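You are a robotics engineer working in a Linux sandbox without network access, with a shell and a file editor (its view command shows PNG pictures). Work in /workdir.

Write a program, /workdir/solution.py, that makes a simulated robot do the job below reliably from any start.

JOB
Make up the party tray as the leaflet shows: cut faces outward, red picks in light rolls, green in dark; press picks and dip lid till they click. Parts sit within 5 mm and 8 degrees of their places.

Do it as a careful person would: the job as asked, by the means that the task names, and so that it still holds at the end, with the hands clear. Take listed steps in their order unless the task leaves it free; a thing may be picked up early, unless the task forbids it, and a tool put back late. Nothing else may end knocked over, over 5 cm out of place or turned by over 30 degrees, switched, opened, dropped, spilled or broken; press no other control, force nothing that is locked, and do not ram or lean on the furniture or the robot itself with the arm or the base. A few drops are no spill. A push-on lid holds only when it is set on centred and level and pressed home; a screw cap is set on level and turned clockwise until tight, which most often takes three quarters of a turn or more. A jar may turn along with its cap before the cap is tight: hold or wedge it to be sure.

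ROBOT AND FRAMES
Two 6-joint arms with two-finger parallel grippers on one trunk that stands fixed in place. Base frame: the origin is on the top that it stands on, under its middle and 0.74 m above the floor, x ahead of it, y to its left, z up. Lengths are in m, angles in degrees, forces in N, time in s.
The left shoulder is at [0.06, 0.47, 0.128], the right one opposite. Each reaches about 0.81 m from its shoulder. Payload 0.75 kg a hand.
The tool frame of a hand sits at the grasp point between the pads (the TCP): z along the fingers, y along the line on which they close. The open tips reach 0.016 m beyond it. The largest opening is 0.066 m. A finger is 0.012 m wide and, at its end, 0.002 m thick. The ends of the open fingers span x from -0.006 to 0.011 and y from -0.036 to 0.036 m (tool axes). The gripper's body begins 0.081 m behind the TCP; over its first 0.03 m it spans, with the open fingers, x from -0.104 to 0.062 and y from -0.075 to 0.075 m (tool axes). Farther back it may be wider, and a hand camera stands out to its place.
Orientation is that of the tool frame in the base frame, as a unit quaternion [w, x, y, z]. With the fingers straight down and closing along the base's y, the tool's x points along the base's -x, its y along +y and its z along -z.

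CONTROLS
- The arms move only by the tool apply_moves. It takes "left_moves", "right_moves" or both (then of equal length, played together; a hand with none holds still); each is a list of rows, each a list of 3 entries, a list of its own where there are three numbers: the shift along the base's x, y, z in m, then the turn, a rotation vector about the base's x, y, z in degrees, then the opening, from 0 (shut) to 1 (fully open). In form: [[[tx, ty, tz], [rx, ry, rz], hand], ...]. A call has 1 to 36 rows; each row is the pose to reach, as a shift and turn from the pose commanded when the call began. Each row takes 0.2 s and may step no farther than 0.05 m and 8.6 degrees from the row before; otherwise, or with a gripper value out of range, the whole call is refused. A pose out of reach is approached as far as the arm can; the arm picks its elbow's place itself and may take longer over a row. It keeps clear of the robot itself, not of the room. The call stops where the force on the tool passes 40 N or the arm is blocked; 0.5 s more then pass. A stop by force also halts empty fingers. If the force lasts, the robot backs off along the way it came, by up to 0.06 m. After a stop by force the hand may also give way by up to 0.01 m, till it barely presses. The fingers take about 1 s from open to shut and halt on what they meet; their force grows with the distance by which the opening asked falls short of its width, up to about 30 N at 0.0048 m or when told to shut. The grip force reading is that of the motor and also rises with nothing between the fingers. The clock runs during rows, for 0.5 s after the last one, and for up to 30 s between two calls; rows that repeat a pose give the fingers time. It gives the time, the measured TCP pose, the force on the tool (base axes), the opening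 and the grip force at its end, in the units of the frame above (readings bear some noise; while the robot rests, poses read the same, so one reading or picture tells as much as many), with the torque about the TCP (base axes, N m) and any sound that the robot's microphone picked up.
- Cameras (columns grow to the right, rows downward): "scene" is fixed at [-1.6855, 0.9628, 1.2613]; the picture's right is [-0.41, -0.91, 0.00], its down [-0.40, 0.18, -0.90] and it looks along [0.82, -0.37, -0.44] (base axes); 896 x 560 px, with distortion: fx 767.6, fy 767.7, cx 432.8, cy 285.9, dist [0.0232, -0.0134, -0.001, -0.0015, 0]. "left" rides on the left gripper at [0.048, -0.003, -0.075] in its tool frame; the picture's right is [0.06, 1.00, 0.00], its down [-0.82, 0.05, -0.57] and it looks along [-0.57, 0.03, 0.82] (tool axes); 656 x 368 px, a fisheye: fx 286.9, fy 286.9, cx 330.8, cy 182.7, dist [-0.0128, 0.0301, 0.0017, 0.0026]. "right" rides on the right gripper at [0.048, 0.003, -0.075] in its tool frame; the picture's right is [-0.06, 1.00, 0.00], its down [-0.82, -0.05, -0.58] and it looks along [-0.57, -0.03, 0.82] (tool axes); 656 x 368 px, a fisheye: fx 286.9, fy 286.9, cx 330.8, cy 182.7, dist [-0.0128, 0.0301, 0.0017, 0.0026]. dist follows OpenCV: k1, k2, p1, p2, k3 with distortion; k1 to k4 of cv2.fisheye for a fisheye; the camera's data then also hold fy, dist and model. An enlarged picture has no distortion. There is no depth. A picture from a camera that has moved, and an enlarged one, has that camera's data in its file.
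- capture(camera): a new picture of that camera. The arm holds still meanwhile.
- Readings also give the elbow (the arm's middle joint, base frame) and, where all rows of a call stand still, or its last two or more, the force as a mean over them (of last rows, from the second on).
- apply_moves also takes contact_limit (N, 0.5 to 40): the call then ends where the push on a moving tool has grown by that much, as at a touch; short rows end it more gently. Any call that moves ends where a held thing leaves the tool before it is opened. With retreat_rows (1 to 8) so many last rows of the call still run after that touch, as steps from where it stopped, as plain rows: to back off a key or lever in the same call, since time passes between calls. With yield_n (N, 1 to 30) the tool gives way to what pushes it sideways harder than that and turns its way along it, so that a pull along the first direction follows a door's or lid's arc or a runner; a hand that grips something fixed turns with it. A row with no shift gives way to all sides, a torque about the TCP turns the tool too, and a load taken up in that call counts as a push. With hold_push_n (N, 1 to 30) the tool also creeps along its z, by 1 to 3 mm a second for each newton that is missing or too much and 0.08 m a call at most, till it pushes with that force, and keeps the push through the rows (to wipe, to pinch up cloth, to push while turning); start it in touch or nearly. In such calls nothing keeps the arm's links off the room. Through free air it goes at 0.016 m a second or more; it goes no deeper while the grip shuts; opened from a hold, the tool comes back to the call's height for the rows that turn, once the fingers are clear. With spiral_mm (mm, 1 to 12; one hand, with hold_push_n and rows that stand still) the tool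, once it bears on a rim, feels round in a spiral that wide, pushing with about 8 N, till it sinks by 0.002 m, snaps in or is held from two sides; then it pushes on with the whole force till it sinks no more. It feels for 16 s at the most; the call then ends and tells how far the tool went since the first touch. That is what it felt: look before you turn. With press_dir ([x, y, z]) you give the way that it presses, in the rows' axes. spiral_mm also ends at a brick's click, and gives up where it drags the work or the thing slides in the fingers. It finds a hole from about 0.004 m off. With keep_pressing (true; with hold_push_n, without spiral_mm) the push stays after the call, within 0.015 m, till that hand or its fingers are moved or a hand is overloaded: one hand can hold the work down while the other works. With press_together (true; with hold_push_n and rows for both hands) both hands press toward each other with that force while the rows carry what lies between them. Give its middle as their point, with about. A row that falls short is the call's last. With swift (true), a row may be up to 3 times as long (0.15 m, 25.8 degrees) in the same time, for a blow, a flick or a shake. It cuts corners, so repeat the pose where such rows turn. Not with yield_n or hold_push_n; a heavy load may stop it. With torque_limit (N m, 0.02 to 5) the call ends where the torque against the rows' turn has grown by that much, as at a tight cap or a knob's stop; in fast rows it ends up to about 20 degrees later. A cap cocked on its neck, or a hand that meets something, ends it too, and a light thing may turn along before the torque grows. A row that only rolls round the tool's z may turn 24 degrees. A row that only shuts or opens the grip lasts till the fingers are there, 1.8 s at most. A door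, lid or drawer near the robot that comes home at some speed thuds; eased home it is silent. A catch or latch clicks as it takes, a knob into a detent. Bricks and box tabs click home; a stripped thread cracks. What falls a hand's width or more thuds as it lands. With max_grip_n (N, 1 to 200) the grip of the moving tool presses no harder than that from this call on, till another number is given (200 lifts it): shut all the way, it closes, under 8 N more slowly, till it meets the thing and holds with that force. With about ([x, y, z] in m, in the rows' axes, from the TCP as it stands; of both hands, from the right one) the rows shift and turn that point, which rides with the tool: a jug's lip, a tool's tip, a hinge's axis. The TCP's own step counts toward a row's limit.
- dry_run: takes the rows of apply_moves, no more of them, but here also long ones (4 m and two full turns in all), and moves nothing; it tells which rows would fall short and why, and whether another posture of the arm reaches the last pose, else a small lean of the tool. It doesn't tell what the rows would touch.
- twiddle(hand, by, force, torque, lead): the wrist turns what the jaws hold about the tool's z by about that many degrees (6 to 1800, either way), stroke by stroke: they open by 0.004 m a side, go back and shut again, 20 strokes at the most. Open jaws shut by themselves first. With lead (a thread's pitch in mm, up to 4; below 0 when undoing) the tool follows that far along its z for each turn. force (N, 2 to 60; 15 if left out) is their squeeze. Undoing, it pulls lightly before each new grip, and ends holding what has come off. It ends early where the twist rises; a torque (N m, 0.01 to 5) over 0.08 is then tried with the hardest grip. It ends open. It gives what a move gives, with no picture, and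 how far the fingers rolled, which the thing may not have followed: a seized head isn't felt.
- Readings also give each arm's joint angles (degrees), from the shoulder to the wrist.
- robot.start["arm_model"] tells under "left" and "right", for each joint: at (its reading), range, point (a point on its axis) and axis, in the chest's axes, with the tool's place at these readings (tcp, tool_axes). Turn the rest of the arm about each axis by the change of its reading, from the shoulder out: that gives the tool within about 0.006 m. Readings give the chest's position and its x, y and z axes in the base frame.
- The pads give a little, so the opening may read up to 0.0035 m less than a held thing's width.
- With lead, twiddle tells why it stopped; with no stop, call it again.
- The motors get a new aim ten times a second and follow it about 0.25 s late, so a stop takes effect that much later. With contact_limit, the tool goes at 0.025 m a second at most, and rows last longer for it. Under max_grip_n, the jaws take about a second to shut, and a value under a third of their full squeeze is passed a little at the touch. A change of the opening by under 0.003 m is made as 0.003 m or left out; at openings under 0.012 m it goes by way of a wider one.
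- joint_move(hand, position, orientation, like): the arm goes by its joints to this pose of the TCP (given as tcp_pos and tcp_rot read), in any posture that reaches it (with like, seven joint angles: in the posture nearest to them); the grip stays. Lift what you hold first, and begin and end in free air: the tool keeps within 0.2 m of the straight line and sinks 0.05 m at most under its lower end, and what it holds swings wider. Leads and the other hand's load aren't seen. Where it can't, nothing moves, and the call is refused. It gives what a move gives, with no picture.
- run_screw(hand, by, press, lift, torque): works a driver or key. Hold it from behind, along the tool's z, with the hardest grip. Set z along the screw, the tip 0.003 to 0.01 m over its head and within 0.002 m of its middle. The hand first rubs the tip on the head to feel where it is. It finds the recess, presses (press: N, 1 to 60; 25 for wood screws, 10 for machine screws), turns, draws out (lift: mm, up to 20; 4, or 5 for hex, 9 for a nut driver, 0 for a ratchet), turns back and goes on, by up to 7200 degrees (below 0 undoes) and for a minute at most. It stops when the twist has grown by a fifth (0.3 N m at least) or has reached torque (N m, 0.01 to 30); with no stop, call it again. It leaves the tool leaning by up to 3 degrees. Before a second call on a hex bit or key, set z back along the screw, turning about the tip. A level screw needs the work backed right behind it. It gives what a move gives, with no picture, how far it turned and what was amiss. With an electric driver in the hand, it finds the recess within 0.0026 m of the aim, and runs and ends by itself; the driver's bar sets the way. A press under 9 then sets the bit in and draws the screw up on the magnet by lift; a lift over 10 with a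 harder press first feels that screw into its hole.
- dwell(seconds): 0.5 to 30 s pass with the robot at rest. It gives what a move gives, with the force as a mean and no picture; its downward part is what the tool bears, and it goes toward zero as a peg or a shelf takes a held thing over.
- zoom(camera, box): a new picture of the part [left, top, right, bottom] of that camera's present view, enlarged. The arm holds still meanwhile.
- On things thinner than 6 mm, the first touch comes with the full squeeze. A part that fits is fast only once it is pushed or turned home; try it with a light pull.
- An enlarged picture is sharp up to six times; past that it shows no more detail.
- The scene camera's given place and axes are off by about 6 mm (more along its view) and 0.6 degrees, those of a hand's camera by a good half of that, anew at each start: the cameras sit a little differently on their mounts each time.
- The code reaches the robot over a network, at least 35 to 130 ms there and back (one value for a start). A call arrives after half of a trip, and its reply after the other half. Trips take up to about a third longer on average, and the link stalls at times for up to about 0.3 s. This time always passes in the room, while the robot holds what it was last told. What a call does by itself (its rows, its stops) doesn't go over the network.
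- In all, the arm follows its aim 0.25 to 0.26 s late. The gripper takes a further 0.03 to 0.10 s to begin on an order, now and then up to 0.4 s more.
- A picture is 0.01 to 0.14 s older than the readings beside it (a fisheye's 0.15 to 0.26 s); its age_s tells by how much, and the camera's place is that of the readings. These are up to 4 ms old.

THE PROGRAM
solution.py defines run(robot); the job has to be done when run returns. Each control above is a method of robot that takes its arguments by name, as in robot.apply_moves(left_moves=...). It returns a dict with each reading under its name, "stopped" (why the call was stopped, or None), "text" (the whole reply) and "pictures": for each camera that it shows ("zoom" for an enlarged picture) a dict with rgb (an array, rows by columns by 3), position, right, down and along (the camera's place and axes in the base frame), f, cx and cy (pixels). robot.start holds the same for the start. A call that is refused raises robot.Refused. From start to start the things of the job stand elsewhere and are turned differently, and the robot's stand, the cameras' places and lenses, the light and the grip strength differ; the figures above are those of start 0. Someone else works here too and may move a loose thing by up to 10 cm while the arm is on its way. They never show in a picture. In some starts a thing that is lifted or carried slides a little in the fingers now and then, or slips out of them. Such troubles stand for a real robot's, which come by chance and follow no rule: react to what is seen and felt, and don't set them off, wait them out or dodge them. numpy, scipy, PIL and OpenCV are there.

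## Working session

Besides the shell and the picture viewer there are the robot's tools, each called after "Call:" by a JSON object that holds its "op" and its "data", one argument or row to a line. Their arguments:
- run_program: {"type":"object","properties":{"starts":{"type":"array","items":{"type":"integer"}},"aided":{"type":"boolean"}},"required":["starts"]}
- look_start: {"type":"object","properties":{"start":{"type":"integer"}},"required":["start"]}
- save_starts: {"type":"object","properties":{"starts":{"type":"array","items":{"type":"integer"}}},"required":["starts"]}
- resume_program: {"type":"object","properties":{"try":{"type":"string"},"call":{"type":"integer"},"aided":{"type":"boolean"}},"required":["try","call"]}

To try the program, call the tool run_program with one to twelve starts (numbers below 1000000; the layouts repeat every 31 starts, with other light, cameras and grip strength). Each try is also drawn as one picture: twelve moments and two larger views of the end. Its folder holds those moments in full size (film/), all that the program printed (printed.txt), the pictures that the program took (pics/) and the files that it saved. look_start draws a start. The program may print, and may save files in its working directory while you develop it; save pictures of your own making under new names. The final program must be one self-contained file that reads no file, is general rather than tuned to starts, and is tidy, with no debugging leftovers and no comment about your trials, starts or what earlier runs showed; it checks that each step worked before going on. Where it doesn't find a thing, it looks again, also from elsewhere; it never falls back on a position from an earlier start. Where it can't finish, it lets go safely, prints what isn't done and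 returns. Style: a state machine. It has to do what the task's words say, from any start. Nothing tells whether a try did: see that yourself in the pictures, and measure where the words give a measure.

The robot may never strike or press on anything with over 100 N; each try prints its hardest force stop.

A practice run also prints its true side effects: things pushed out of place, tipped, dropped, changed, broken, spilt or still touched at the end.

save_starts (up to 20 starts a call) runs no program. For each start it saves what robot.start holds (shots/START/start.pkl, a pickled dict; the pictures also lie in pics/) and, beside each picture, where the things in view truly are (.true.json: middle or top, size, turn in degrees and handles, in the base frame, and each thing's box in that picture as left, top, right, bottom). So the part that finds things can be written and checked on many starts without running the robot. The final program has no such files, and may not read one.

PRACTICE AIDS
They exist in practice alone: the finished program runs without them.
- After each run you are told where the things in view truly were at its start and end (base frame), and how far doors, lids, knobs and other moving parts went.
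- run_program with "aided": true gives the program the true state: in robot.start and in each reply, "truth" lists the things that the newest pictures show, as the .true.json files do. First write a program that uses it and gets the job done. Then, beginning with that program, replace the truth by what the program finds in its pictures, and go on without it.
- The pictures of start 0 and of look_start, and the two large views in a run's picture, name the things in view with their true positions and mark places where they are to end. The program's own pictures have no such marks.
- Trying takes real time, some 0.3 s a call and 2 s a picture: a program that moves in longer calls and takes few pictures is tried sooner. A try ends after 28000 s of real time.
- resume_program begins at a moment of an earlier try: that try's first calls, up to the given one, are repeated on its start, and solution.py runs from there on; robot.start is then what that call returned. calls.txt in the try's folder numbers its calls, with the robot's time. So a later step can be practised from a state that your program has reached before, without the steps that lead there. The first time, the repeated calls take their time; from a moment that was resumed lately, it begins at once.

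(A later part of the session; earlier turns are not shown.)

```bash
cd /workdir && cat src/45_parts.py src/60_table.py
```

```text
# ------------------------------------------------------------------- parts

# A way to hold a part: the turn of the fingers about its z in degrees, and in mm the height on the
# part that meets the pads, how far down the fingers that is, the opening before and while it is held.
# Fingers that come at a cant to the part's faces pull it square as they close.
Grip = namedtuple("Grip", "turn height depth opening width cost cant", defaults=[0])


class Part(Thing):
    """A loose thing; its pose has the origin in the middle of its underside, with z up.

    RESTS are the ways in which it can lie, upright first, each with the number of turns on the
    table that look different. SPINS are the turns about its own z that leave it the same.
    SINK is how deep it goes into its place, PROUD how much of that may be left to a press, RISE how
    far it is lifted straight up and LEEWAY how closely it has to be lined up.
    """

    RESTS = ((np.eye(3), 1),)
    SPINS, STANDS = turns(36), True
    SINK, PROUD, RISE, LEEWAY = 0.007, 0.0, 0.025, 0.0014

    def __init__(self, name):
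        super().__init__(name)
        self.corners = np.vstack(self.PIECES)
        self.planes = ConvexHull(self.body).equations

    @property
    def held(self):
        return isinstance(self.base, Arm)

    @property
    def body(self):
        """Corners of the part, without anything that sticks into other things."""
        return self.corners

    def contains(self, points):
        """Whether any of the points lies well inside the part."""
        return (apply(inv(self.pose), points) @ self.planes[:, :3].T + self.planes[:, 3]).max(1).min() < -4 * MM

    def resting(self, rotation, spot):
        """The pose in which the part, turned so, lies on a level floor with its hub over the spot."""
        return frame(rotation, spot - rotation @ self.HUB * [1, 1, 0] - UP * (self.corners @ rotation[2]).min())

    def lifted(self, relief):
        """The pose, raised a little if it seems to reach into what the part lies on."""
        body = apply(self.pose, self.body)
        return shifted(self.pose, UP * np.clip(np.max(relief.under(body) - body[:, 2]), 0, 4 * MM))

    def period(self, rest):
        """The share of a full turn on the table after which the part, lying so, looks the same."""
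        return 0.5 if len(self.SPINS) == 2 and abs(rest[2, 2]) > 0.99 else 1

    @staticmethod
    def release(grip):
        """The opening with which the fingers let go."""
        return min((grip.width + 14) * MM, Arm.OPEN)

    def holds(self, grip):
        """Tool poses in the part's frame for a grip, one for each lean about the line of closing."""
        rotations = rz(grip.turn * DEG) @ rx(grip.cant * DEG) @ downward(0, turns(72))
        return frame(rotations, UP * grip.height * MM - rotations @ [Arm.TIP[0], 0, grip.depth * MM])

    def awkward(self, holds):
        """What each of those holds costs, whatever the pose of the part."""
        return np.zeros(len(holds))

    def guesses(self, spot, relief):
        """Poses with the hub at the spot, for each way to lie and each turn."""
        for rest, count in self.RESTS:
            for turn in turns(count) * self.period(rest):
                yield frame(rz(turn) @ rest, spot - rz(turn) @ rest @ self.HUB)

    def variants(self, pose, relief):
        """The pose itself, and the same tilted a little about the hub to each side."""
        hub = frame(position=self.HUB)
        return [pose, *(pose @ hub @ frame(tilts(11 * DEG, 4)) @ inv(hub))]

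    def spread(self, pose, shift, height, tilt, turn):
        """A spread for a fit; a round part is never turned about its own axis."""
        return [shift, shift, height, tilt, tilt, turn if len(self.SPINS) == 2 else 1e-4]

    def contour(self, pose, picture, count):
        return picture.contour([apply(pose, piece) for piece in self.PIECES], count)

    @staticmethod
    def faces(pose, picture, point, normal):
        """How squarely a face is turned to the camera: 1 head on, 0 edge on."""
        return unit(picture.eye - apply(pose, point)) @ pose[:3, :3] @ normal

    def identify(self, pose, masks):
        """The name of the part of this shape that has the colour seen at that pose."""
        return self.name

    @staticmethod
    def mean_over(points, masks, image):
        """The mean of an image of each picture over the points that the masks show."""
        shown = [(picture.read(image(picture), points), picture.read(mask, points)) for picture, mask in masks.items()]
        return sum((values * seen).sum() for values, seen in shown) / max(sum(int(seen.sum()) for _, seen in shown), 1)


class Roll(Part):
    """A sandwich portion: crust along x, cut faces along y, a hole in its top."""

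    HEIGHT, HUB = 0.056, UP * 0.028
    SPINS, FORCES, SQUASH = turns(2), (4, 6), 0.0065
    GRIPS = (Grip(0, 38, 8, 66, 44.5, 0), Grip(0, 38, 8, 58, 44.5, 0.8), Grip(90, 29, 8, 66, 50, 1.5),
             Grip(0, 36, 8, 66, 45.5, 6, 11), Grip(0, 36, 8, 66, 45.5, 6, -11))
    RESTS = ((np.eye(3), 6), (ry(np.pi / 2), 12), (rx(np.pi / 2), 12), (rx(np.pi), 6))
    CRUMB = ((25.6, 36), (25, 39.3), (23.1, 43.8), (19.9, 47.5), (15, 50.4), (7.8, 52), (0, 52.4))
    PIECES = (extruded(((20, 0), (24, 2.2), (26.8, 8), (28.1, 17), (28.1, 33.5), (27.1, 40), (25, 45.3), (21.5, 49.9),
                        (16.2, 53.4), (8.5, 55.5), (0, 56)), 24.5),)

    def spots(self, overhead):
        maps = overhead.patches(lambda picture: ramp(picture.tint(0, 2), 0.22, 0.42), [0.04], 0.022)
        return [spot - UP * 0.006 for spot in overhead.peaks(maps, 0.5, 0.025, 10)]

    def identify(self, pose, masks):
        crown = apply(pose, block((-13, -9, 9, 13), (-16, -8, 8, 16), (54.5,)))
        views = {picture: mask for picture, mask in masks.items() if self.faces(pose, picture, UP * self.HEIGHT, UP) > 0.15}
        if not views:
            crown, views = apply(pose, block((-13, -9, 9, 13), (-16, -8, 8, 16), (0,))), masks
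        warm, yellow = (self.mean_over(crown, views, lambda picture: picture.tint(more, 2)) for more in (0, 1))
        return None if warm < 0.3 else "light roll" if yellow > 0.57 * warm else "dark roll"

    def hole(self, pose, picture, reach, mask):
        """Edges of the hole, sought round the patch of the crust that stands out most."""
        offsets, scale = np.arange(-11, 11.1, 0.5) * MM, picture.scale(apply(pose, UP * self.HEIGHT))
        crust = lattice(offsets, offsets, [0.0555]).reshape(len(offsets), -1, 3)
        patch = np.log(picture.read(picture.colour, apply(pose, crust)) + 8)
        odd = cv2.blur(norm(patch - np.median(patch, (0, 1))), (13, 13)) * (norm(crust[..., :2]) < 3 * reach / scale)
        sought = reach > picture.f / 170 and picture.read(mask, apply(pose, crust)).all()
        shift = crust.reshape(-1, 3)[odd.argmax()] * [1, 1, 0] * sought
        ring = self.line(pose @ frame(position=shift), picture, *circle(0.0046, 0.0559, 20))
        rows = picture.edges(picture.grey, *ring, min(reach, 2.5 * MM * scale), 1, 0.015, mask)
        rows[:, :3] -= pose[:3, :3] @ shift
        return rows

    def match(self, pose, picture, reach, mask):
        if self.base is picture.arm:
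            squeezed = np.abs(picture.tool[:3, 1] @ pose[:3, :3]) > 0.7
            pose = pose @ frame(np.diag(1 - squeezed * self.SQUASH / np.ptp(self.corners, axis=0)))
        near = min(reach, 4 * MM * picture.scale(pose[:3, 3]))
        image, sign = (picture.warm, -1) if reach > near else (picture.vivid if reach > picture.f / 170 else picture.colour, 0)
        rows = [picture.edges(image, *self.contour(pose, picture, 70), reach, sign, 0.05, mask)]
        if self.faces(pose, picture, UP * self.HEIGHT, UP) > 0.4:
            rows.append(self.hole(pose, picture, reach, mask))
        for side in (-1, 1):
            if self.faces(pose, picture, [0, side * 0.025, 0.045], [0, side, 0]) > 0.2:
                arc = extruded(self.CRUMB, 24.4)[1::2] * [1, side, 1]
                arc = np.vstack([arc[::2], arc[-3::-2]])
                outward = np.cross(unit(np.diff(arc, axis=0)), [0, 1, 0])
                seen = self.line(pose, picture, (arc[1:] + arc[:-1]) / 2, outward, np.array([0, 1, 0]))
                rows.append(picture.edges(picture.grey, *seen, near, -1, 0.02, mask))
            if self.faces(pose, picture, [side * 0.028, 0, 0.034], [side, 0, 0.1]) > 0.1:
                lettuce = block([side * 28.2], np.linspace(-22, 22, 10), [33.8])
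                seen = self.line(pose, picture, lettuce, UP, np.array([1, 0, 0]))
                rows.append(picture.edges(picture.green, *seen, reach, -1, 0.04, mask))
        return np.vstack(rows)


class Cup(Part):
    HEIGHT, HUB = 0.040, UP * 0.022
    GRIPS, FORCES = (Grip(0, 35, 8, 66, 50.2, 0),), (8,)
    RESTS = ((np.eye(3), 1), (ry(81 * DEG), 10), (rx(np.pi), 1))
    PIECES = (turned((20.1, 0), (25.1, 32)), turned((25.9, 32.3), (25.9, 39.5), (25.4, 40)))

    def spots(self, overhead):
        dip = overhead.patches(lambda picture: ramp(picture.tint(1, 2), 0.8, 1.1), [0.04], 0.016)
        return ([spot - UP * 0.012 for spot in overhead.peaks(dip, 0.2, 0.02, 3)]
                + list(overhead.peaks(overhead.rings([0.027], 0.018, 0.032), 0.04, 0.02, 11)))

    def match(self, pose, picture, reach, mask):
        rows = [picture.edges(picture.colour, *self.contour(pose, picture, 50), reach, 0, 0.03, mask)]
        if self.faces(pose, picture, UP * self.HEIGHT, UP) > 0.2:
            rows.append(picture.edges(picture.blue, *self.line(pose, picture, *circle(0.0235, self.HEIGHT, 50)), reach, 1, 0.05, mask))
        return np.vstack(rows)


class Lid(Part):
    HEIGHT, HUB, PROUD, LEEWAY = 0.010, UP * 0.005, 0.002, 0.001
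    GRIPS, FORCES = (Grip(0, 2, 16.5, 66, 56.8, 0), Grip(0, 4, 16.5, 66, 56.8, 0.5)), (10,)
    PIECES = (turned((29, 0), (28.8, 9), (28, 10)),)
    UNDERSIDE = turned((28.5, 0), (22, 6.5))

    def settled(self, spot, relief):
        """The lowest pose at a spot that keeps the lid's underside on top of what lies there."""
        poses = frame(tilts(np.arange(28) * DEG, 36), spot)
        points = apply(poses, self.UNDERSIDE)
        lifts = (relief.under(points) - points[..., 2]).max(1)
        return shifted(poses[lifts.argmin()], UP * lifts.min())

    def guesses(self, spot, relief):
        """A picture hardly shows how a flat lid is tilted, so that is taken from what it lies on."""
        poses = [self.settled(near, relief) for near in (spot, *(spot + circle(0.004, 0, 6)[0]))]
        return [pose for k, pose in enumerate(poses) if not any(np.allclose(pose[2], other[2], atol=0.002) for other in poses[:k])]

    def variants(self, pose, relief):
        return super().variants(pose, relief) if self.held else self.guesses(pose[:3, 3], relief)

    def spread(self, pose, shift, height, tilt, turn):
        return super().spread(pose, shift, min(height, 0.002), min(tilt, 0.015), turn)

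    def spots(self, overhead):
        return list(overhead.peaks(overhead.rings([0.006, 0.014, 0.024, 0.036, 0.048, 0.064], 0.025, 0.032), 0.04, 0.025, 12))

    def identify(self, pose, masks):
        top = apply(pose, circle(0.018, self.HEIGHT, 12)[0])
        tone = self.mean_over(top, masks, lambda picture: picture.grey / np.median(picture.grey[picture.clear > 0]))
        return self.name if tone > 0.7 and self.mean_over(top, masks, lambda picture: picture.tint(0, 2)) < 0.3 else None

    def match(self, pose, picture, reach, mask):
        points, pixels, normals = self.contour(pose, picture, 60)
        skirt = apply(inv(pose), points)[:, 2] < 0.005
        near = min(reach, 2 * MM * picture.scale(pose[:3, 3]))
        top = self.line(pose, picture, *circle(0.0285, 0.0095, 70))
        return np.vstack([picture.edges(picture.colour, *top, reach, 0, 0.012, mask),
                          picture.edges(picture.colour, points[skirt], pixels[skirt], normals[skirt], near, 0, 0.03, mask)])


class Pick(Part):
    HEIGHT, HUB, STANDS = 0.072, UP * 0.0628, False
    SINK, PROUD, RISE = 0.0295, 0.022, 0.04
    GRIPS, FORCES = (Grip(0, 63, 11, 34, 11.7, 0), Grip(0, 63, 14.5, 26, 11.7, 1.5)), (25,)
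    RESTS = ((np.eye(3), 1), (ry(85 * DEG), 20))
    PIECES = (turned((3.2, 53), (6.3, 56.7), (6.3, 69), (3.7, 72)), turned((0.5, 0), (1.4, 5), (1.4, 53)))

    @property
    def body(self):
        return self.PIECES[0]

    def awkward(self, holds):
        """The bead hides the point from a camera that looks down the shaft."""
        return 3 * ramp(-norm(apply(holds, Arm.EYE)[:, :2]), -0.035, -0.015)

    @staticmethod
    def redness(picture):
        """1 on a red bead, -1 on a green one."""
        return ramp(picture.tint(0, 1), 0.6, 0.9) - ramp(picture.tint(1, 0), 0.3, 0.55)

    def spots(self, overhead):
        maps = overhead.patches(lambda picture: np.abs(self.redness(picture)), np.arange(0.007, 0.125, 0.011), 0.005)
        return list(overhead.peaks(maps, 0.3, 0.005, 12))

    def identify(self, pose, masks):
        redness = self.mean_over(apply(pose, block((-2, 2), (-2, 2), (60, 66))), masks, self.redness)
        return None if abs(redness) < 0.4 else "red pick" if redness > 0 else "green pick"

    def variants(self, pose, relief):
        return [pose] if self.stuck_in(pose) else super().variants(pose, relief)

    def stuck_in(self, pose):
        return tilt_of(pose) < 20 * DEG and not self.held

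    def spread(self, pose, shift, height, tilt, turn):
        return super().spread(pose, shift, height, min(tilt, 0.01) if self.stuck_in(pose) else tilt, turn)

    def match(self, pose, picture, reach, mask):
        points, pixels, normals = self.contour(pose, picture, 50)
        shown = apply(inv(pose), points)[:, 2] > (0.033 if self.stuck_in(pose) else -1)
        return picture.edges(picture.colour, points[shown], pixels[shown], normals[shown], reach, 0, 0.04, mask)


# --------------------------------------------------------------- the table

class Place:
    """Where a part belongs: on the platter, or on the part that fills another place."""

    def __init__(self, name, under, local):
        self.name, self.under, self.local = name, under, local
        self.clear()

    def clear(self):
        self.part, self.checked, self.clicked, self.presses = None, False, False, 0

    @property
    def base(self):
        return self.under.part if isinstance(self.under, Place) else self.under

    @property
    def pose(self):
        return self.base.pose @ self.local

    @property
    def done(self):
        return self.part is not None and (self.clicked or not self.part.PROUD)

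    def is_filled_by(self, part):
        """Whether the part sits here, or would with a press; one that passed a close check has more leeway."""
        if part.name != self.name or self.base is None or part.held:
            return False
        seen, leeway = inv(self.pose) @ part.pose, 1.5 if self.checked else 1
        off = apply(seen, part.HUB) - part.HUB
        turn = heading(np.abs(seen[:3, 0])) if len(part.SPINS) == 2 else 0
        return (norm(off[:2]) < 4.5 * MM * leeway and off[2] < 3 * MM * leeway + part.PROUD
                and max(tilt_of(seen), turn) < (13 if self.clicked else 6.5) * DEG)


class Table:
    """What is known of the things on the table; a thing that has not been found has no pose."""

    ROBOT = (turned((55, 0), (55, 900)), *(piece + [0.05, y, 0] for y in (-0.47, 0.47) for piece in (
        turned((115, 0), (115, 25)), turned((80, 0), (80, 200)))))

    def __init__(self):
        self.platter = Platter("platter")
        self.rack, self.board, self.leaflet = RackBoard("board with the picks"), Board("board"), Leaflet("leaflet")
        self.parts = [Cup("dip cup"), Lid("dip lid")] + [kind(name) for kind, name in (
            (Roll, "light roll"), (Roll, "dark roll"), (Pick, "red pick"), (Pick, "green pick")) for _ in range(3)]
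        self.places = self.leaflet_steps()
        self.mirages = []

    def leaflet_steps(self):
        """All places in the order of the leaflet; the far pocket takes a dark roll."""
        ring = Place("dip cup", self.platter, frame(position=UP * Platter.FLOOR))
        pocket = frame(rz(np.pi / 2), [Platter.POCKET, 0, Platter.FLOOR])
        light, dark = ([Place(name, self.platter, frame(rz(turn + first)) @ pocket) for turn in turns(3)]
                       for name, first in (("light roll", np.pi), ("dark roll", 0)))
        picks = [Place(name, roll, frame(position=UP * (Roll.HEIGHT - Pick.SINK)))
                 for name, rolls in (("red pick", light), ("green pick", dark)) for roll in rolls]
        return [ring, Place("dip lid", ring, frame(position=UP * (Cup.HEIGHT - Lid.SINK))), *light, *dark, *picks]

    @property
    def found(self):
        return [part for part in self.parts if part.local is not None]

    @property
    def load(self):
        """The part that is in a hand, if any."""
        return next((part for part in self.parts if part.held), None)

    def forget(self, part):
        for other in self.parts:
            if part in (other, other.base):
                other.base = other.local = None

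    def assign(self):
        """Note which part fills which place."""
        for place in self.places:
            place.part = next((part for part in self.found if place.is_filled_by(part)), None)
            if place.part:
                place.part.attach(place.base)

    def relief(self, without=None):
        """The heights of all things, but for one part and what is stuck in it."""
        things = [thing for thing in (self.platter, self.rack, self.board, self.leaflet) if thing.local is not None]
        things += [part for part in self.found if without is None or without not in (part, part.base)]
        return Relief([*self.ROBOT, *(solid for thing in things for solid in thing.solids())])

    def mask(self, picture, thing=None):
        """What the picture may show of a thing: all but the fingers and the parts in front of it."""
        hidden = np.zeros_like(picture.clear)
        for part in self.found:
            pose = picture.tool @ part.local if part.base is picture.arm else part.pose
            behind = isinstance(thing, Part) and part.base is not thing and (
                norm(apply(pose, part.HUB) - picture.eye) > norm(thing.centre - picture.eye))
            if part is not thing and not behind and picture.depth(apply(pose, part.HUB)) > 0.04:
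                for piece in part.PIECES:
                    hidden |= picture.outline(apply(pose, piece))
        return picture.clear & (cv2.dilate(hidden, np.ones((7, 7))) == 0)

    def masks(self, pictures, thing=None):
        return {picture: self.mask(picture, thing) for picture in pictures}

    # From afar

    @staticmethod
    def best_views(pictures, spot, count=4):
        """The pictures that show most of what lies round a spot."""
        ring = spot + circle(0.025, 0, 8)[0]
        worth = {picture: picture.read(picture.clear, ring).mean() ** 2 / norm(spot - picture.eye) for picture in pictures}
        return [picture for picture in sorted(worth, key=worth.get)[::-1][:count] if worth[picture] > 0.8]

    def find_fixtures(self, pictures):
        masks, step = self.masks(pictures), 0.008
        places = lattice(np.arange(0.26, 0.45, step), np.arange(0.18, 0.46, step), np.arange(-15, 16, 3) * DEG)
        self.rack.locate(masks, np.vstack([places, places * [1, -1, 1]]))
        self.board.locate(masks, places * [1, -np.sign(self.rack.centre[1]), 1])
        self.leaflet.locate(masks, lattice(np.arange(0.5, 0.64, step), np.arange(-0.16, 0.16, step), np.arange(-9, 10, 3) * DEG))

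    def find_platter(self, pictures):
        masks = self.masks(self.best_views(pictures, self.platter.centre, 5))
        fit = self.platter.find(masks, self.platter.level, [0.02, 0.02, 0.002, 0.002, 0.002, 0.2])
        if fit.share < 0.4:
            raise Trouble("the platter is not seen")
        self.platter.pose = fit.pose

    def merit(self, part, fit):
        """The share of a fit, raised if it is upright, lowered if it has few edges or a close look belied it."""
        belied = sum(kind is type(part) and norm(apply(pose, part.HUB) - apply(fit.pose, part.HUB)) < 0.01 and
                     pose[2, :3] @ fit.pose[2, :3] > 0.8 for kind, pose in self.mirages)
        return fit.share * ramp(fit.count, -400, 200) + 0.12 * (tilt_of(fit.pose) < 30 * DEG) - 0.2 * belied

    def polish(self, part, pictures, guesses):
        """The best fit of a part from guesses near it; it gets the part's name if it is good."""
        part.pose = guesses[0]
        masks = self.masks(self.best_views(pictures, part.centre), part)
        fits = [part.fit(guess, masks, (6, 4, 3, 2.5, 2), part.spread(guess, 0.005, 0.004, 0.1, 0.15), 0.8) for guess in guesses]
        fit = max(fits, key=lambda fit: self.merit(part, fit))
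        fit.name = part.identify(fit.pose, masks) if fit.share > 0.55 and fit.count > 70 else None
        return fit

    def explain(self, part, spot, pictures, relief, again=True):
        """The pose in which a missing part best explains what is seen at a spot."""
        guesses = list(part.guesses(spot, relief))
        part.pose = guesses[0]
        masks = self.masks(self.best_views(pictures, spot, 3), part)
        fits = [part.fit(guess, masks, (20, 14, 9, 6, 4), part.spread(guess, 0.012, 0.007, 0.3, 0.4), 1.0) for guess in guesses]
        fits.sort(key=lambda fit: -fit.share)
        upright = [fit for fit in fits[3:] if tilt_of(fit.pose) < 30 * DEG]
        fits = [self.polish(part, pictures, [fit.pose for fit in fits[:3] + upright[:2]])]
        if fits[0].share > 0.45:
            fits = [self.polish(part, pictures, part.variants(fits[0].pose, relief))]
            if again and self.merit(part, fits[0]) < 0.9:
                fits.append(self.explain(part, apply(fits[0].pose, part.HUB), pictures, relief, False))
        part.pose = None
        return max(fits, key=lambda fit: self.merit(part, fit))

    def is_possible(self, part, pose):
        """Whether a part at that pose rests on something and is not inside another part."""
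        corners, points = apply(pose, part.corners), apply(pose, np.vstack([part.body, part.HUB]))
        gap = np.min(corners[:, 2] - self.relief(part).under(corners, 0.016))
        return gap < 0.009 and not any(other.contains(points) for other in self.found if other is not part)

    def identify(self, missing, spots, pictures):
        """Give poses to those of the missing parts that are seen at the spots."""
        sample, relief = missing[0], self.relief()
        fits = [self.explain(sample, spot, pictures, relief) for spot in spots]
        for fit in sorted(fits, key=lambda fit: -self.merit(sample, fit)):
            part = next((part for part in missing if part.name == fit.name and part.local is None), None)
            if part and self.is_possible(part, fit.pose):
                part.pose = fit.pose
        return [part for part in missing if part.local is None]

    def search(self, kind, pictures):
        """Look for the missing parts of that kind: picks in the rack, then anywhere while some turn up."""
        missing = [part for part in self.parts if isinstance(part, kind) and part.local is None]
        if missing and kind is Pick:
            holes = apply(self.rack.pose, RackBoard.HOLES + Pick.HUB)
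            free = [hole for hole in holes if all(norm(hole - part.centre) > 0.015 for part in self.found)]
            missing = self.identify(missing, free, pictures)
        while missing:
            spots = missing[0].spots(Overhead(self.masks(pictures), self.relief()))
            spots += [apply(place.pose, kind.HUB) for place in self.places
                      if kind.PROUD and place.base and any(place.name == part.name for part in missing)]
            before, missing = missing, self.identify(missing, spots, pictures)
            if missing == before:
                return

    def confirm(self, parts, pictures):
        """Fit those parts anew, and forget each that is in view but not where it was."""
        for part in sorted(parts, key=lambda part: not isinstance(part, Lid)):
            covered = any(isinstance(other, Lid) and other.base is part for other in self.parts)
            if part.local is not None and not part.held and not covered:
                fit = self.polish(part, pictures, part.variants(part.pose, self.relief(part)))
                if fit.name == part.name:
                    part.pose = fit.pose
                elif fit.share < 0.7 or fit.count > 70:
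                    self.forget(part)

    def rack_picks(self):
        """A pick that stands in the rack is placed better by its hole than by its own edges."""
        for part, hole in product(self.found, apply(self.rack.pose, RackBoard.HOLES)):
            if isinstance(part, Pick) and part.stuck_in(part.pose) and norm((part.centre - hole)[:2]) < 0.012:
                part.pose = frame(position=hole)

    # From close by

    def sight(self, part, pictures, shift, height, tilt, turn):
        """Fit a part that is in plain view, allowing for those errors; a loose one that is not seen is forgotten."""
        masks, range_ = self.masks(pictures, part), norm(part.centre - pictures[-1].eye)
        reaches = [reach for reach in (24, 16, 10, 6, 4, 2.5, 2) if reach < max(800 * shift / range_, 5)]

        def fitted(guesses):
            return [part.fit(guess, masks, reaches, part.spread(guess, shift, height, tilt, turn), 0.9) for guess in guesses]

        fits = fitted(part.variants(part.pose, self.relief(part)) if tilt > 0.05 else [part.pose])
        if part.held:
            fits += fitted(shifted(part.pose, -UP * np.arange(0.003, 4 * height, 0.004)[:, None]))
        if max(fit.share for fit in fits) < 0.75:
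            fits += fitted(shifted(part.pose, lattice((-shift, shift), (-shift, shift), (-2 * height, 0, 2 * height))))
        fit = max(fits, key=lambda fit: fit.share + 0.07 * (fit is fits[0]))
        if fit.share < 0.5:
            if not part.held:
                self.mirages.append((type(part), part.pose))
                self.forget(part)
            raise Trouble(f"the {part.name} is not seen where it should be")
        part.pose = fit.pose

    def sight_platter(self, picture):
        """Fit the platter from several guesses, as one wall is easily taken for its neighbour."""
        masks, spread = self.masks([picture]), [0.002] * 3 + [0.004, 0.004, 0.02]
        fit = self.platter.fit(self.platter.level, masks, (5, 3, 2), spread, 0.7)
        for size in (1.5 * MM, 3 * MM):
            guesses = shifted(self.platter.level, lattice(*[(-size, 0, size)] * 3)[::2]) if fit.share < 0.93 else ()
            fit = max([fit] + [self.platter.fit(guess, masks, (3, 2, 1.5), spread, 0.7) for guess in guesses], key=lambda fit: fit.share)
        if fit.share < 0.5:
            raise Trouble("the platter is not seen where it was")
        self.platter.pose = fit.pose
```

```bash
cd /workdir && cat src/50_arm.py src/70_planner.py
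```

```text
# --------------------------------------------------------------------- arm

class Arm:
    """One arm: poses are true poses, corrected by what the calibration has found."""

    OPEN, TIP, EYE = 0.066, np.array([0.0038, 0.0, 0.0165]), np.array([0.048, 0.0, -0.075])
    NEAR, WIDE = [150, 0, 510, 200], [110, 0, 550, 120]
    TOUCH, STRETCH = 8, -4 * DEG

    def __init__(self, robot, side):
        self.robot, self.side = robot, side
        self.sign = 1 if side == "left" else -1
        self.links = Linkage(robot.start, side)
        self.offset = np.zeros(6)
        self.slack = np.zeros(6)
        self.opening = 1.0
        self.clicked = False
        self.balance = np.ones(3, np.float32)
        self.read(robot.start)
        self.aim = self.q
        self.mount = inv(self.pose) @ camera_pose(robot.start["pictures"][side])

    @staticmethod
    def shape(width):
        """Points on the fingers, rail, motor mount, camera and wrist, in the tool frame."""
        z = np.r_[16.5, 13, np.arange(8, -82, -8)]
        back, front, thick = (np.interp(z, [-81, -28, -15, 16.5], sizes) for sizes in (
            [-25, -16.5, -12.5, -2], [25, 19, 16, 9.5], [42, 18, 12.5, 2.5]))
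        finger = np.vstack([np.c_[back + (front - back) * x, thick * y, z] for x, y in lattice([0, 0.33, 0.67, 1], [0, 1])])
        body = (block(np.linspace(-35, 35, 7), np.linspace(-75, 75, 13), [-81]), block((-35, 0, 35), (-75, -40, 40, 75), [-125]),
                block(np.linspace(-104, -45, 6), np.linspace(-30, 30, 6), [-81]), block([-104], (-30, 0, 30), [-125]),
                block((30, 42, 54, 66), np.linspace(-25, 25, 6), [-66]), block([66], np.linspace(-25, 25, 6), (-83, -100)),
                circle(0.04, -0.16, 8)[0], circle(0.04, -0.2, 8)[0])
        return np.vstack([finger_points(finger, width, -1), finger_points(finger, width, 1), *body])

    def read(self, reply):
        """Merge the joint and pose readings into fine joint angles, and listen for a click."""
        q = self.links.angles(reply[self.side + "_joint angles"])
        w, x, y, z = reply[self.side + "_tcp_rot"]
        pose = frame(Rotation.from_quat([x, y, z, w]).as_matrix(), reply[self.side + "_tcp_pos"])
        weight = np.repeat([1e4, 1400], 3)
        rows = np.vstack([self.links.jacobian(q) * weight[:, None], 1800 * np.eye(6)])
        error = np.r_[between(self.links.forward(q), pose) * weight, np.zeros(6)]
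        self.q = q + np.linalg.lstsq(rows, error, rcond=None)[0]
        self.width = reply[self.side + "_gripper_width"]
        self.force = np.array(reply[self.side + "_force"])
        self.clicked |= bool(re.search(r"heard:.*(snap|click)", reply.get("text", "")))

    def pose_at(self, q):
        return self.links.forward(q + self.offset)

    @property
    def pose(self):
        return self.pose_at(self.q)

    def solve(self, pose):
        """Joint readings that put the tool at a pose, or at each of many."""
        return self.links.inverse(pose) - self.offset

    def spare(self, pose):
        """How far the joints stay from their limits at a pose; below 0 it is out of reach."""
        q = self.solve(pose)
        return np.minimum(q - Linkage.LOW, Linkage.HIGH - q).min(-1)

    def station(self, x, y, z, yaw, lean):
        """A pose that is given for the left arm and mirrored for the right."""
        return frame(downward(self.sign * yaw * DEG, lean * DEG), [x, self.sign * y, z])

    def moves(self, aims):
        """The rows that play a list of motor aims; their turns may go on past half a turn."""
        origin = self.links.forward(self.aim)
        steps = [between(origin, self.links.forward(aim)) for aim in aims]
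        for before, step in zip(steps, steps[1:]):
            if norm(step[3:] - before[3:]) > np.pi:
                step[3:] -= 2 * np.pi * unit(step[3:])
        return {self.side + "_moves": [[step[:3].tolist(), (step[3:] / DEG).tolist(), self.opening] for step in steps]}

    def allows(self, pose):
        """Whether the robot, which keeps clear of its own body, would let the tool come down to a pose."""
        aims = [*np.linspace(self.q, self.solve(backed(pose, 0.05)), 24), self.solve(shifted(pose, -UP * 0.004))]
        with suppress(self.robot.Refused):
            return not re.search(rf"\b{len(aims)} \(.*would meet", self.robot.dry_run(**self.moves(aims))["text"])
        return True

    def send(self, aims, **options):
        """Play a list of motor aims, one a row."""
        try:
            reply = self.robot.apply_moves(**self.moves(aims), **options)
        except self.robot.Refused as refusal:
            raise Trouble(f"the {self.side} arm refused a move: {refusal}") from refusal
        self.read(reply)
        self.aim = aims[-1]
        if reply["stopped"] or "out of reach" in reply["text"]:
            self.aim = self.q + self.links.sag_and_stick(self.q)[0]
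            raise Stopped(f"the {self.side} arm stopped: {reply['stopped'] or 'out of reach'}")

    def follow(self, path):
        """Run through joint positions, one a row, leading each motor by its sag and friction.

        The aim of a joint that stays goes to the middle of its dead band, where it does not slip.
        A share of what the joints end up off is taken for a lasting error of the aim.
        """
        aims, last = [], self.q
        for q in path:
            sag, stick = self.links.sag_and_stick(q)
            self.slack = np.where(np.abs(q - last) > 0.002 * DEG, np.clip(self.slack + 40 * (q - last), -stick, stick), self.slack / 2)
            aims.append(q + sag + self.slack)
            last = q
        self.send(aims + aims[-1:])
        self.aim = self.aim + 0.3 * (self.q - last)

    def rows_between(self, a, b, speed):
        """How many rows it takes to swing from one joint position to another at that speed."""
        poses = self.links.forward(np.linspace(a, b, 9))
        steps = np.array([between(before, after) for before, after in zip(poses, poses[1:])])
        return 8 * max(norm(steps[:, :3]).max() / (0.2 * speed), norm(steps[:, 3:]).max() / (6 * DEG))

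    def swing(self, goal, speed=0.16):
        """Go to joint positions along a straight line in joint space, easing in and out."""
        for left in range(int(np.ceil(self.rows_between(self.q, goal, speed) / 24 - 0.002)), 0, -1):
            start, end = self.q, self.q + (goal - self.q) / left
            count = int(np.ceil(self.rows_between(start, end, speed))) + 4
            pace = np.minimum(1, np.minimum(np.arange(1, count + 1), np.arange(count, 0, -1)) / 3)
            self.follow([start + (end - start) * t for t in np.cumsum(pace) / pace.sum()])

    def line(self, goal, speed=0.05):
        """Move the tool in a straight line."""
        start = self.pose
        step = between(start, goal)
        count = int(np.clip(np.ceil(max(norm(step[:3]) / (0.2 * speed), norm(step[3:]) / (4 * DEG))), 2, 33))
        poses = np.array([nudged(start, step * t) for t in np.r_[np.arange(1, count) / count, 1 - 0.3 / count, 1]])
        if self.spare(poses).min() < min(self.STRETCH, self.spare(start)) - 2 * DEG:
            raise Trouble(f"the {self.side} arm cannot reach along its line")
        self.follow(self.solve(poses))

    def retreat(self, distance):
        """Draw back along the fingers by that much, or by as much of it as is in reach."""
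        poses = backed(self.pose, np.linspace(distance, 0, 9)[:, None])
        self.line(poses[np.argmax(self.spare(poses) > self.STRETCH)])

    def trim(self, goal, point, within, height, tries=5):
        """Bring a point of the tool onto its goal, moving the sticky big joints only if need be."""
        for attempt in range(tries + 1):
            pose = self.pose
            error = np.r_[apply(goal, point) - apply(pose, point), between(pose, goal)[3:]]
            there = norm(error[:2]) < within and abs(error[2]) < height and norm(error[3:]) < 1.2 * DEG
            if there or attempt == tries or self.force[2] > self.TOUCH:
                return error
            weight = 1 / np.array([within / 2, within / 2, height, 0.7 * DEG, 0.7 * DEG, 0.7 * DEG])
            jacobian = self.links.jacobian(self.q, point) * weight[:, None]
            free = np.ones(6, bool)
            for _ in range(2):
                step = np.zeros(6)
                rows = np.vstack([jacobian[:, free], np.diag(np.array([0.6, 1.0, 1.0, 0.3, 0.3, 0.3])[free]) / DEG])
                step[free] = np.linalg.lstsq(rows, np.r_[error * weight, np.zeros(free.sum())], rcond=None)[0]
                free = np.abs(step) > np.array([0.06, 0.08, 0.12, 0.04, 0.04, 0.2]) * DEG
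            self.follow([self.q + step * t for t in (0.3, 0.6, 0.85, 1)])

    def land(self, goal):
        """Come down lightly onto a pose at which something is met; gives the height that is left."""
        self.line(shifted(goal, -UP * MM), 0.025)
        gap = self.pose[2, 3] - goal[2, 3]
        if gap > MM and self.force[2] < self.TOUCH and not self.clicked:
            self.line(shifted(self.pose, -UP * min(gap + MM, 3 * MM)), 0.025)
        return self.pose[2, 3] - goal[2, 3]

    def press(self, point):
        """Push that point of the tool down, harder step by step until it clicks, and ease off again."""
        rest = self.aim
        per_newton = -self.links.jacobian(self.q, point)[2] / Linkage.STIFFNESS
        height = self.pose[2, 3]
        with suppress(Stopped):
            for force in range(5, 40, 4):
                if self.clicked or norm(self.force) > 36 or height - self.pose[2, 3] > 0.024:
                    break
                self.send(np.linspace(self.aim, rest + per_newton * force, 4)[[1, 2, 3, 3, 3]])
            self.send(np.linspace(self.aim, rest, 5)[1:])

    def open(self, width):
        if abs(width / self.OPEN - self.opening) > 0.01:
            self.opening = min(width / self.OPEN, 1.0)
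            self.send([self.aim] * 3)

    def close(self, force):
        """Shut the fingers; they halt on what they meet and hold it with that force."""
        self.opening = 0.0
        self.send([self.aim] * 4, max_grip_n=force)

    def photograph(self, box=NEAR):
        """An enlarged picture of part of the hand camera's view, once the picture has caught up."""
        time.sleep(0.25)
        data = self.robot.zoom(camera=self.side, box=box)["pictures"]["zoom"]
        return Picture(self, data["rgb"], data["f"], (data["cx"], data["cy"]))


# ---------------------------------------------------------------- planning

# One carry: the tool's pose in the part's frame, and the place or else the pose that the part goes to.
Move = namedtuple("Move", "cost arm part grip hold place rest")


class Planner:
    """Chooses grips, goals and routes that keep the joints in range and the hand clear of things."""

    BACK, FLIGHT = 0.05, 0.085
    TIGHT = np.array([np.inf, 6, 3, 1.5, 0.7, 0.2, 0, 0])
    CRAMPED = np.array([1000, 100, 40, 20, 8, 3, 1, 0])

    def __init__(self, table, arms):
        self.table, self.arms = table, arms
        self.barred = []

    @contextmanager
    def trying(self, tool):
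        """A tool pose that leads to trouble is not chosen again."""
        try:
            yield
        except Trouble:
            self.barred.append(tool)
            raise

    def rate(self, arm, relief, tools, opening, rise, stretch=0.0):
        """What it costs to work at each tool pose, coming along the fingers or from that far above."""
        cost = np.full(tools.shape[:-2], np.inf)
        able = tools[..., 2, 2] < -0.55
        for tool in self.barred:
            alike = (tools[..., :3, :3] * tool[:3, :3]).sum((-1, -2)) > 1 + 2 * np.cos(7 * DEG)
            able &= ~alike | (norm(tools[..., :3, 3] - tool[:3, 3]) > 0.01)
        tools = tools[able]
        poses = np.stack([tools, backed(tools, self.BACK / 2), backed(tools, self.BACK), shifted(tools, UP * rise)], 1)
        spare, shape = arm.spare(poses).min(1), arm.shape(opening)
        room = np.zeros(len(tools), int)
        room[spare > stretch] = relief.room(apply(poses[spare > stretch, :3], shape), ramp(-shape[:, 2], -0.013, 0.03)).min(1)
        lean = np.pi - tilt_of(tools)
        cost[able] = self.TIGHT[room] + 3 * ramp(-spare, -12 * DEG, 0) ** 2 + (lean / (40 * DEG)) ** 2
        return cost

    def ways(self, arm, relief, part, pose, letting_go):
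        """The cost of holding a part at a pose for each grip, spin and lean, and the holds themselves."""
        spins = frame(rz(part.SPINS + (heading(pose[2]) if len(part.SPINS) > 2 else 0)))
        holds = np.array([spins[:, None] @ part.holds(grip._replace(cant=0) if letting_go else grip) for grip in part.GRIPS])
        costs = [self.rate(arm, relief, pose @ hold, part.release(grip) if letting_go else grip.opening * MM, part.RISE)
                 + (grip.cost + part.awkward(hold[0])) / 2 for grip, hold in zip(part.GRIPS, holds)]
        return np.array(costs), holds

    def carries(self, part, pose, goals, relief):
        """The cheapest carry by each arm from a pose to each goal, which is a place or a pose."""
        moves = []
        for arm in self.arms:
            take, holds = self.ways(arm, relief, part, pose, False)
            for goal in goals if np.isfinite(take).any() else ():
                place, rest = (goal, None) if isinstance(goal, Place) else (None, goal)
                total = take + self.ways(arm, relief, part, goal.pose if place else rest, True)[0].min(1, keepdims=True)
                best = np.unravel_index(total.argmin(), total.shape)
                if np.isfinite(total[best]):
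                    moves.append(Move(total[best], arm, part, part.GRIPS[best[0]], holds[best], place, rest))
        return sorted(moves, key=lambda move: move.cost)

    def rests(self, part, relief, rests):
        """Poses on level, free spots where a part can be put down to be gripped anew."""
        spots = lattice(np.arange(0.13, 0.42, 0.02), np.arange(-0.44, 0.45, 0.02), [0])
        spots[:, 2] = relief.under(spots)
        around = relief.under(spots[:, None] + circle(0.03, 0, 16)[0], 0.024) - spots[:, None, 2]
        near = relief.under(spots[:, None] + circle(0.04, 0, 16)[0]) - spots[:, None, 2]
        spots = list(spots[(spots[:, 2] < 0.011) & (around.max(1) < MM) & (near.min(1) > -MM)])
        chosen = []
        for spot in sorted(spots, key=lambda spot: norm(spot - [0.15, 0, 0])):
            if len(chosen) < 5 and all(norm(spot - other) > 0.08 for other in chosen):
                chosen.append(spot)
        return [part.resting(rz(turn) @ rest, spot) for spot in chosen for rest, count in rests
                for turn in turns(count) * part.period(rest)]

    def regrips(self, part, places, relief):
        """First halves of the ways to bring a part to one of the places with a stop in between."""
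        pose = part.lifted(relief)
        if tilt_of(pose) > 120 * DEG:
            return self.carries(part, pose, self.rests(part, relief, part.RESTS[1:2]), relief)[:1]
        firsts = {}
        for move in self.carries(part, pose, self.rests(part, relief, part.RESTS[:1]), relief) if part.STANDS else ():
            firsts.setdefault(move.rest.tobytes(), move)
        return [first._replace(cost=first.cost + second.cost + 2.5) for first in list(firsts.values())[:16]
                for second in self.carries(part, first.rest, places, relief)[:1]]

    def best_move(self, places):
        """The cheapest way to go on with those places, which all take the same kind of part."""
        seated = [place.part for place in self.table.places if place not in places]
        reliefs = {part: self.table.relief(part) for part in self.table.found if part.name == places[0].name and part not in seated}
        moves = [move for part, relief in reliefs.items() for move in self.carries(part, part.lifted(relief), places, relief)]
        if min((move.cost for move in moves), default=np.inf) > 3.2:
            moves += [move for part, relief in reliefs.items() for move in self.regrips(part, places, relief)]
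        if not moves:
            raise Trouble(f"no {places[0].name} is found that can be gripped and put in its place")
        return min(moves, key=lambda move: move.cost)

    def goal(self, move, poses):
        """Of those poses and their spins, the one that suits the part as it sits in the hand, or None.

        The part is tilted a little if the hand cannot get there otherwise.
        """
        part, relief = move.part, self.table.relief(move.part)
        for leans in (np.eye(3)[None], tilts(2 * DEG, 8), tilts(4 * DEG, 8)):
            goals = (np.array(poses)[:, None, None] @ frame(leans)[:, None] @ frame(rz(part.SPINS))).reshape(-1, 4, 4)
            cost = self.rate(move.arm, relief, goals @ inv(part.local), part.release(move.grip), part.RISE, Arm.STRETCH / 2)
            if np.isfinite(cost).any():
                return goals[cost.argmin()]
        return None

    def press(self, part):
        """The arm and the pose with which shut fingertips best press on top of a part."""
        tools = part.pose @ frame(rz(turns(24)))[:, None] @ part.holds(Grip(0, part.HEIGHT / MM, Arm.TIP[2] / MM, 0, 0, 0))
        relief = self.table.relief(part)
        costs = np.array([self.rate(arm, relief, tools, 0, 0.01) for arm in self.arms]) + 10 * (1 + tools[..., 2, 2])
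        if not np.isfinite(costs).any():
            raise Trouble(f"the {part.name} is out of reach of a press")
        best = np.unravel_index(costs.argmin(), costs.shape)
        return self.arms[best[0]], tools[best[1:]]

    @staticmethod
    def raised(arm, pose, heights):
        """For each height that can be reached, the pose lifted by it and drawn in no more than need be."""
        inward = unit((arm.links.shoulder - pose[:3, 3]) * [1, 1, 0])
        for height in heights:
            poses = shifted(pose, UP * height + np.arange(0, 0.13, 0.015)[:, None] * inward)
            yield from poses[arm.spare(poses) > Arm.STRETCH / 2][:1]

    def route(self, arm, goal):
        """Joint positions that lead to a pose, well above everything while the hand travels."""
        load = next((part for part in self.table.parts if part.base is arm), None)
        relief = self.table.relief(load)
        points = np.vstack([arm.shape(arm.width)] + ([apply(load.local, load.corners)] if load else []))

        def strain(a, b):
            path = apply(arm.pose_at(np.linspace(a, b, 2 + int(arm.rows_between(a, b, 0.06)))), points)
            low = ramp(-path[1:, :, 2].min(1), -self.FLIGHT, 0.02 - self.FLIGHT)
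            steps = np.diff(path, axis=0)
            travel = np.maximum(norm(steps[..., :2]) - 0.25 * np.abs(steps[..., 2]), 0).max(1)
            return np.sum(0.5 + self.CRAMPED[relief.room(path[1:])] + 2000 * low * travel)

        start, end = arm.q, arm.solve(goal)
        outs, ins = ([q] + [arm.solve(pose) for pose in self.raised(arm, arm.pose_at(q), (0.03, 0.06, 0.1, 0.15))] for q in (start, end))
        leaving = [0] + [2 + strain(start, q) for q in outs[1:]]
        arriving = [0] + [2 + strain(q, end) for q in ins[1:]]
        cost, out, in_ = min((leaving[a] + strain(outs[a], ins[b]) + arriving[b], a, b) for a, b in product(range(len(outs)), range(len(ins))))
        if cost > 4 * self.CRAMPED[0]:
            raise Trouble(f"the {arm.side} arm finds no free way")
        return outs[out:out + 1] * (out > 0) + ins[in_:in_ + 1] * (in_ > 0) + [end]
```

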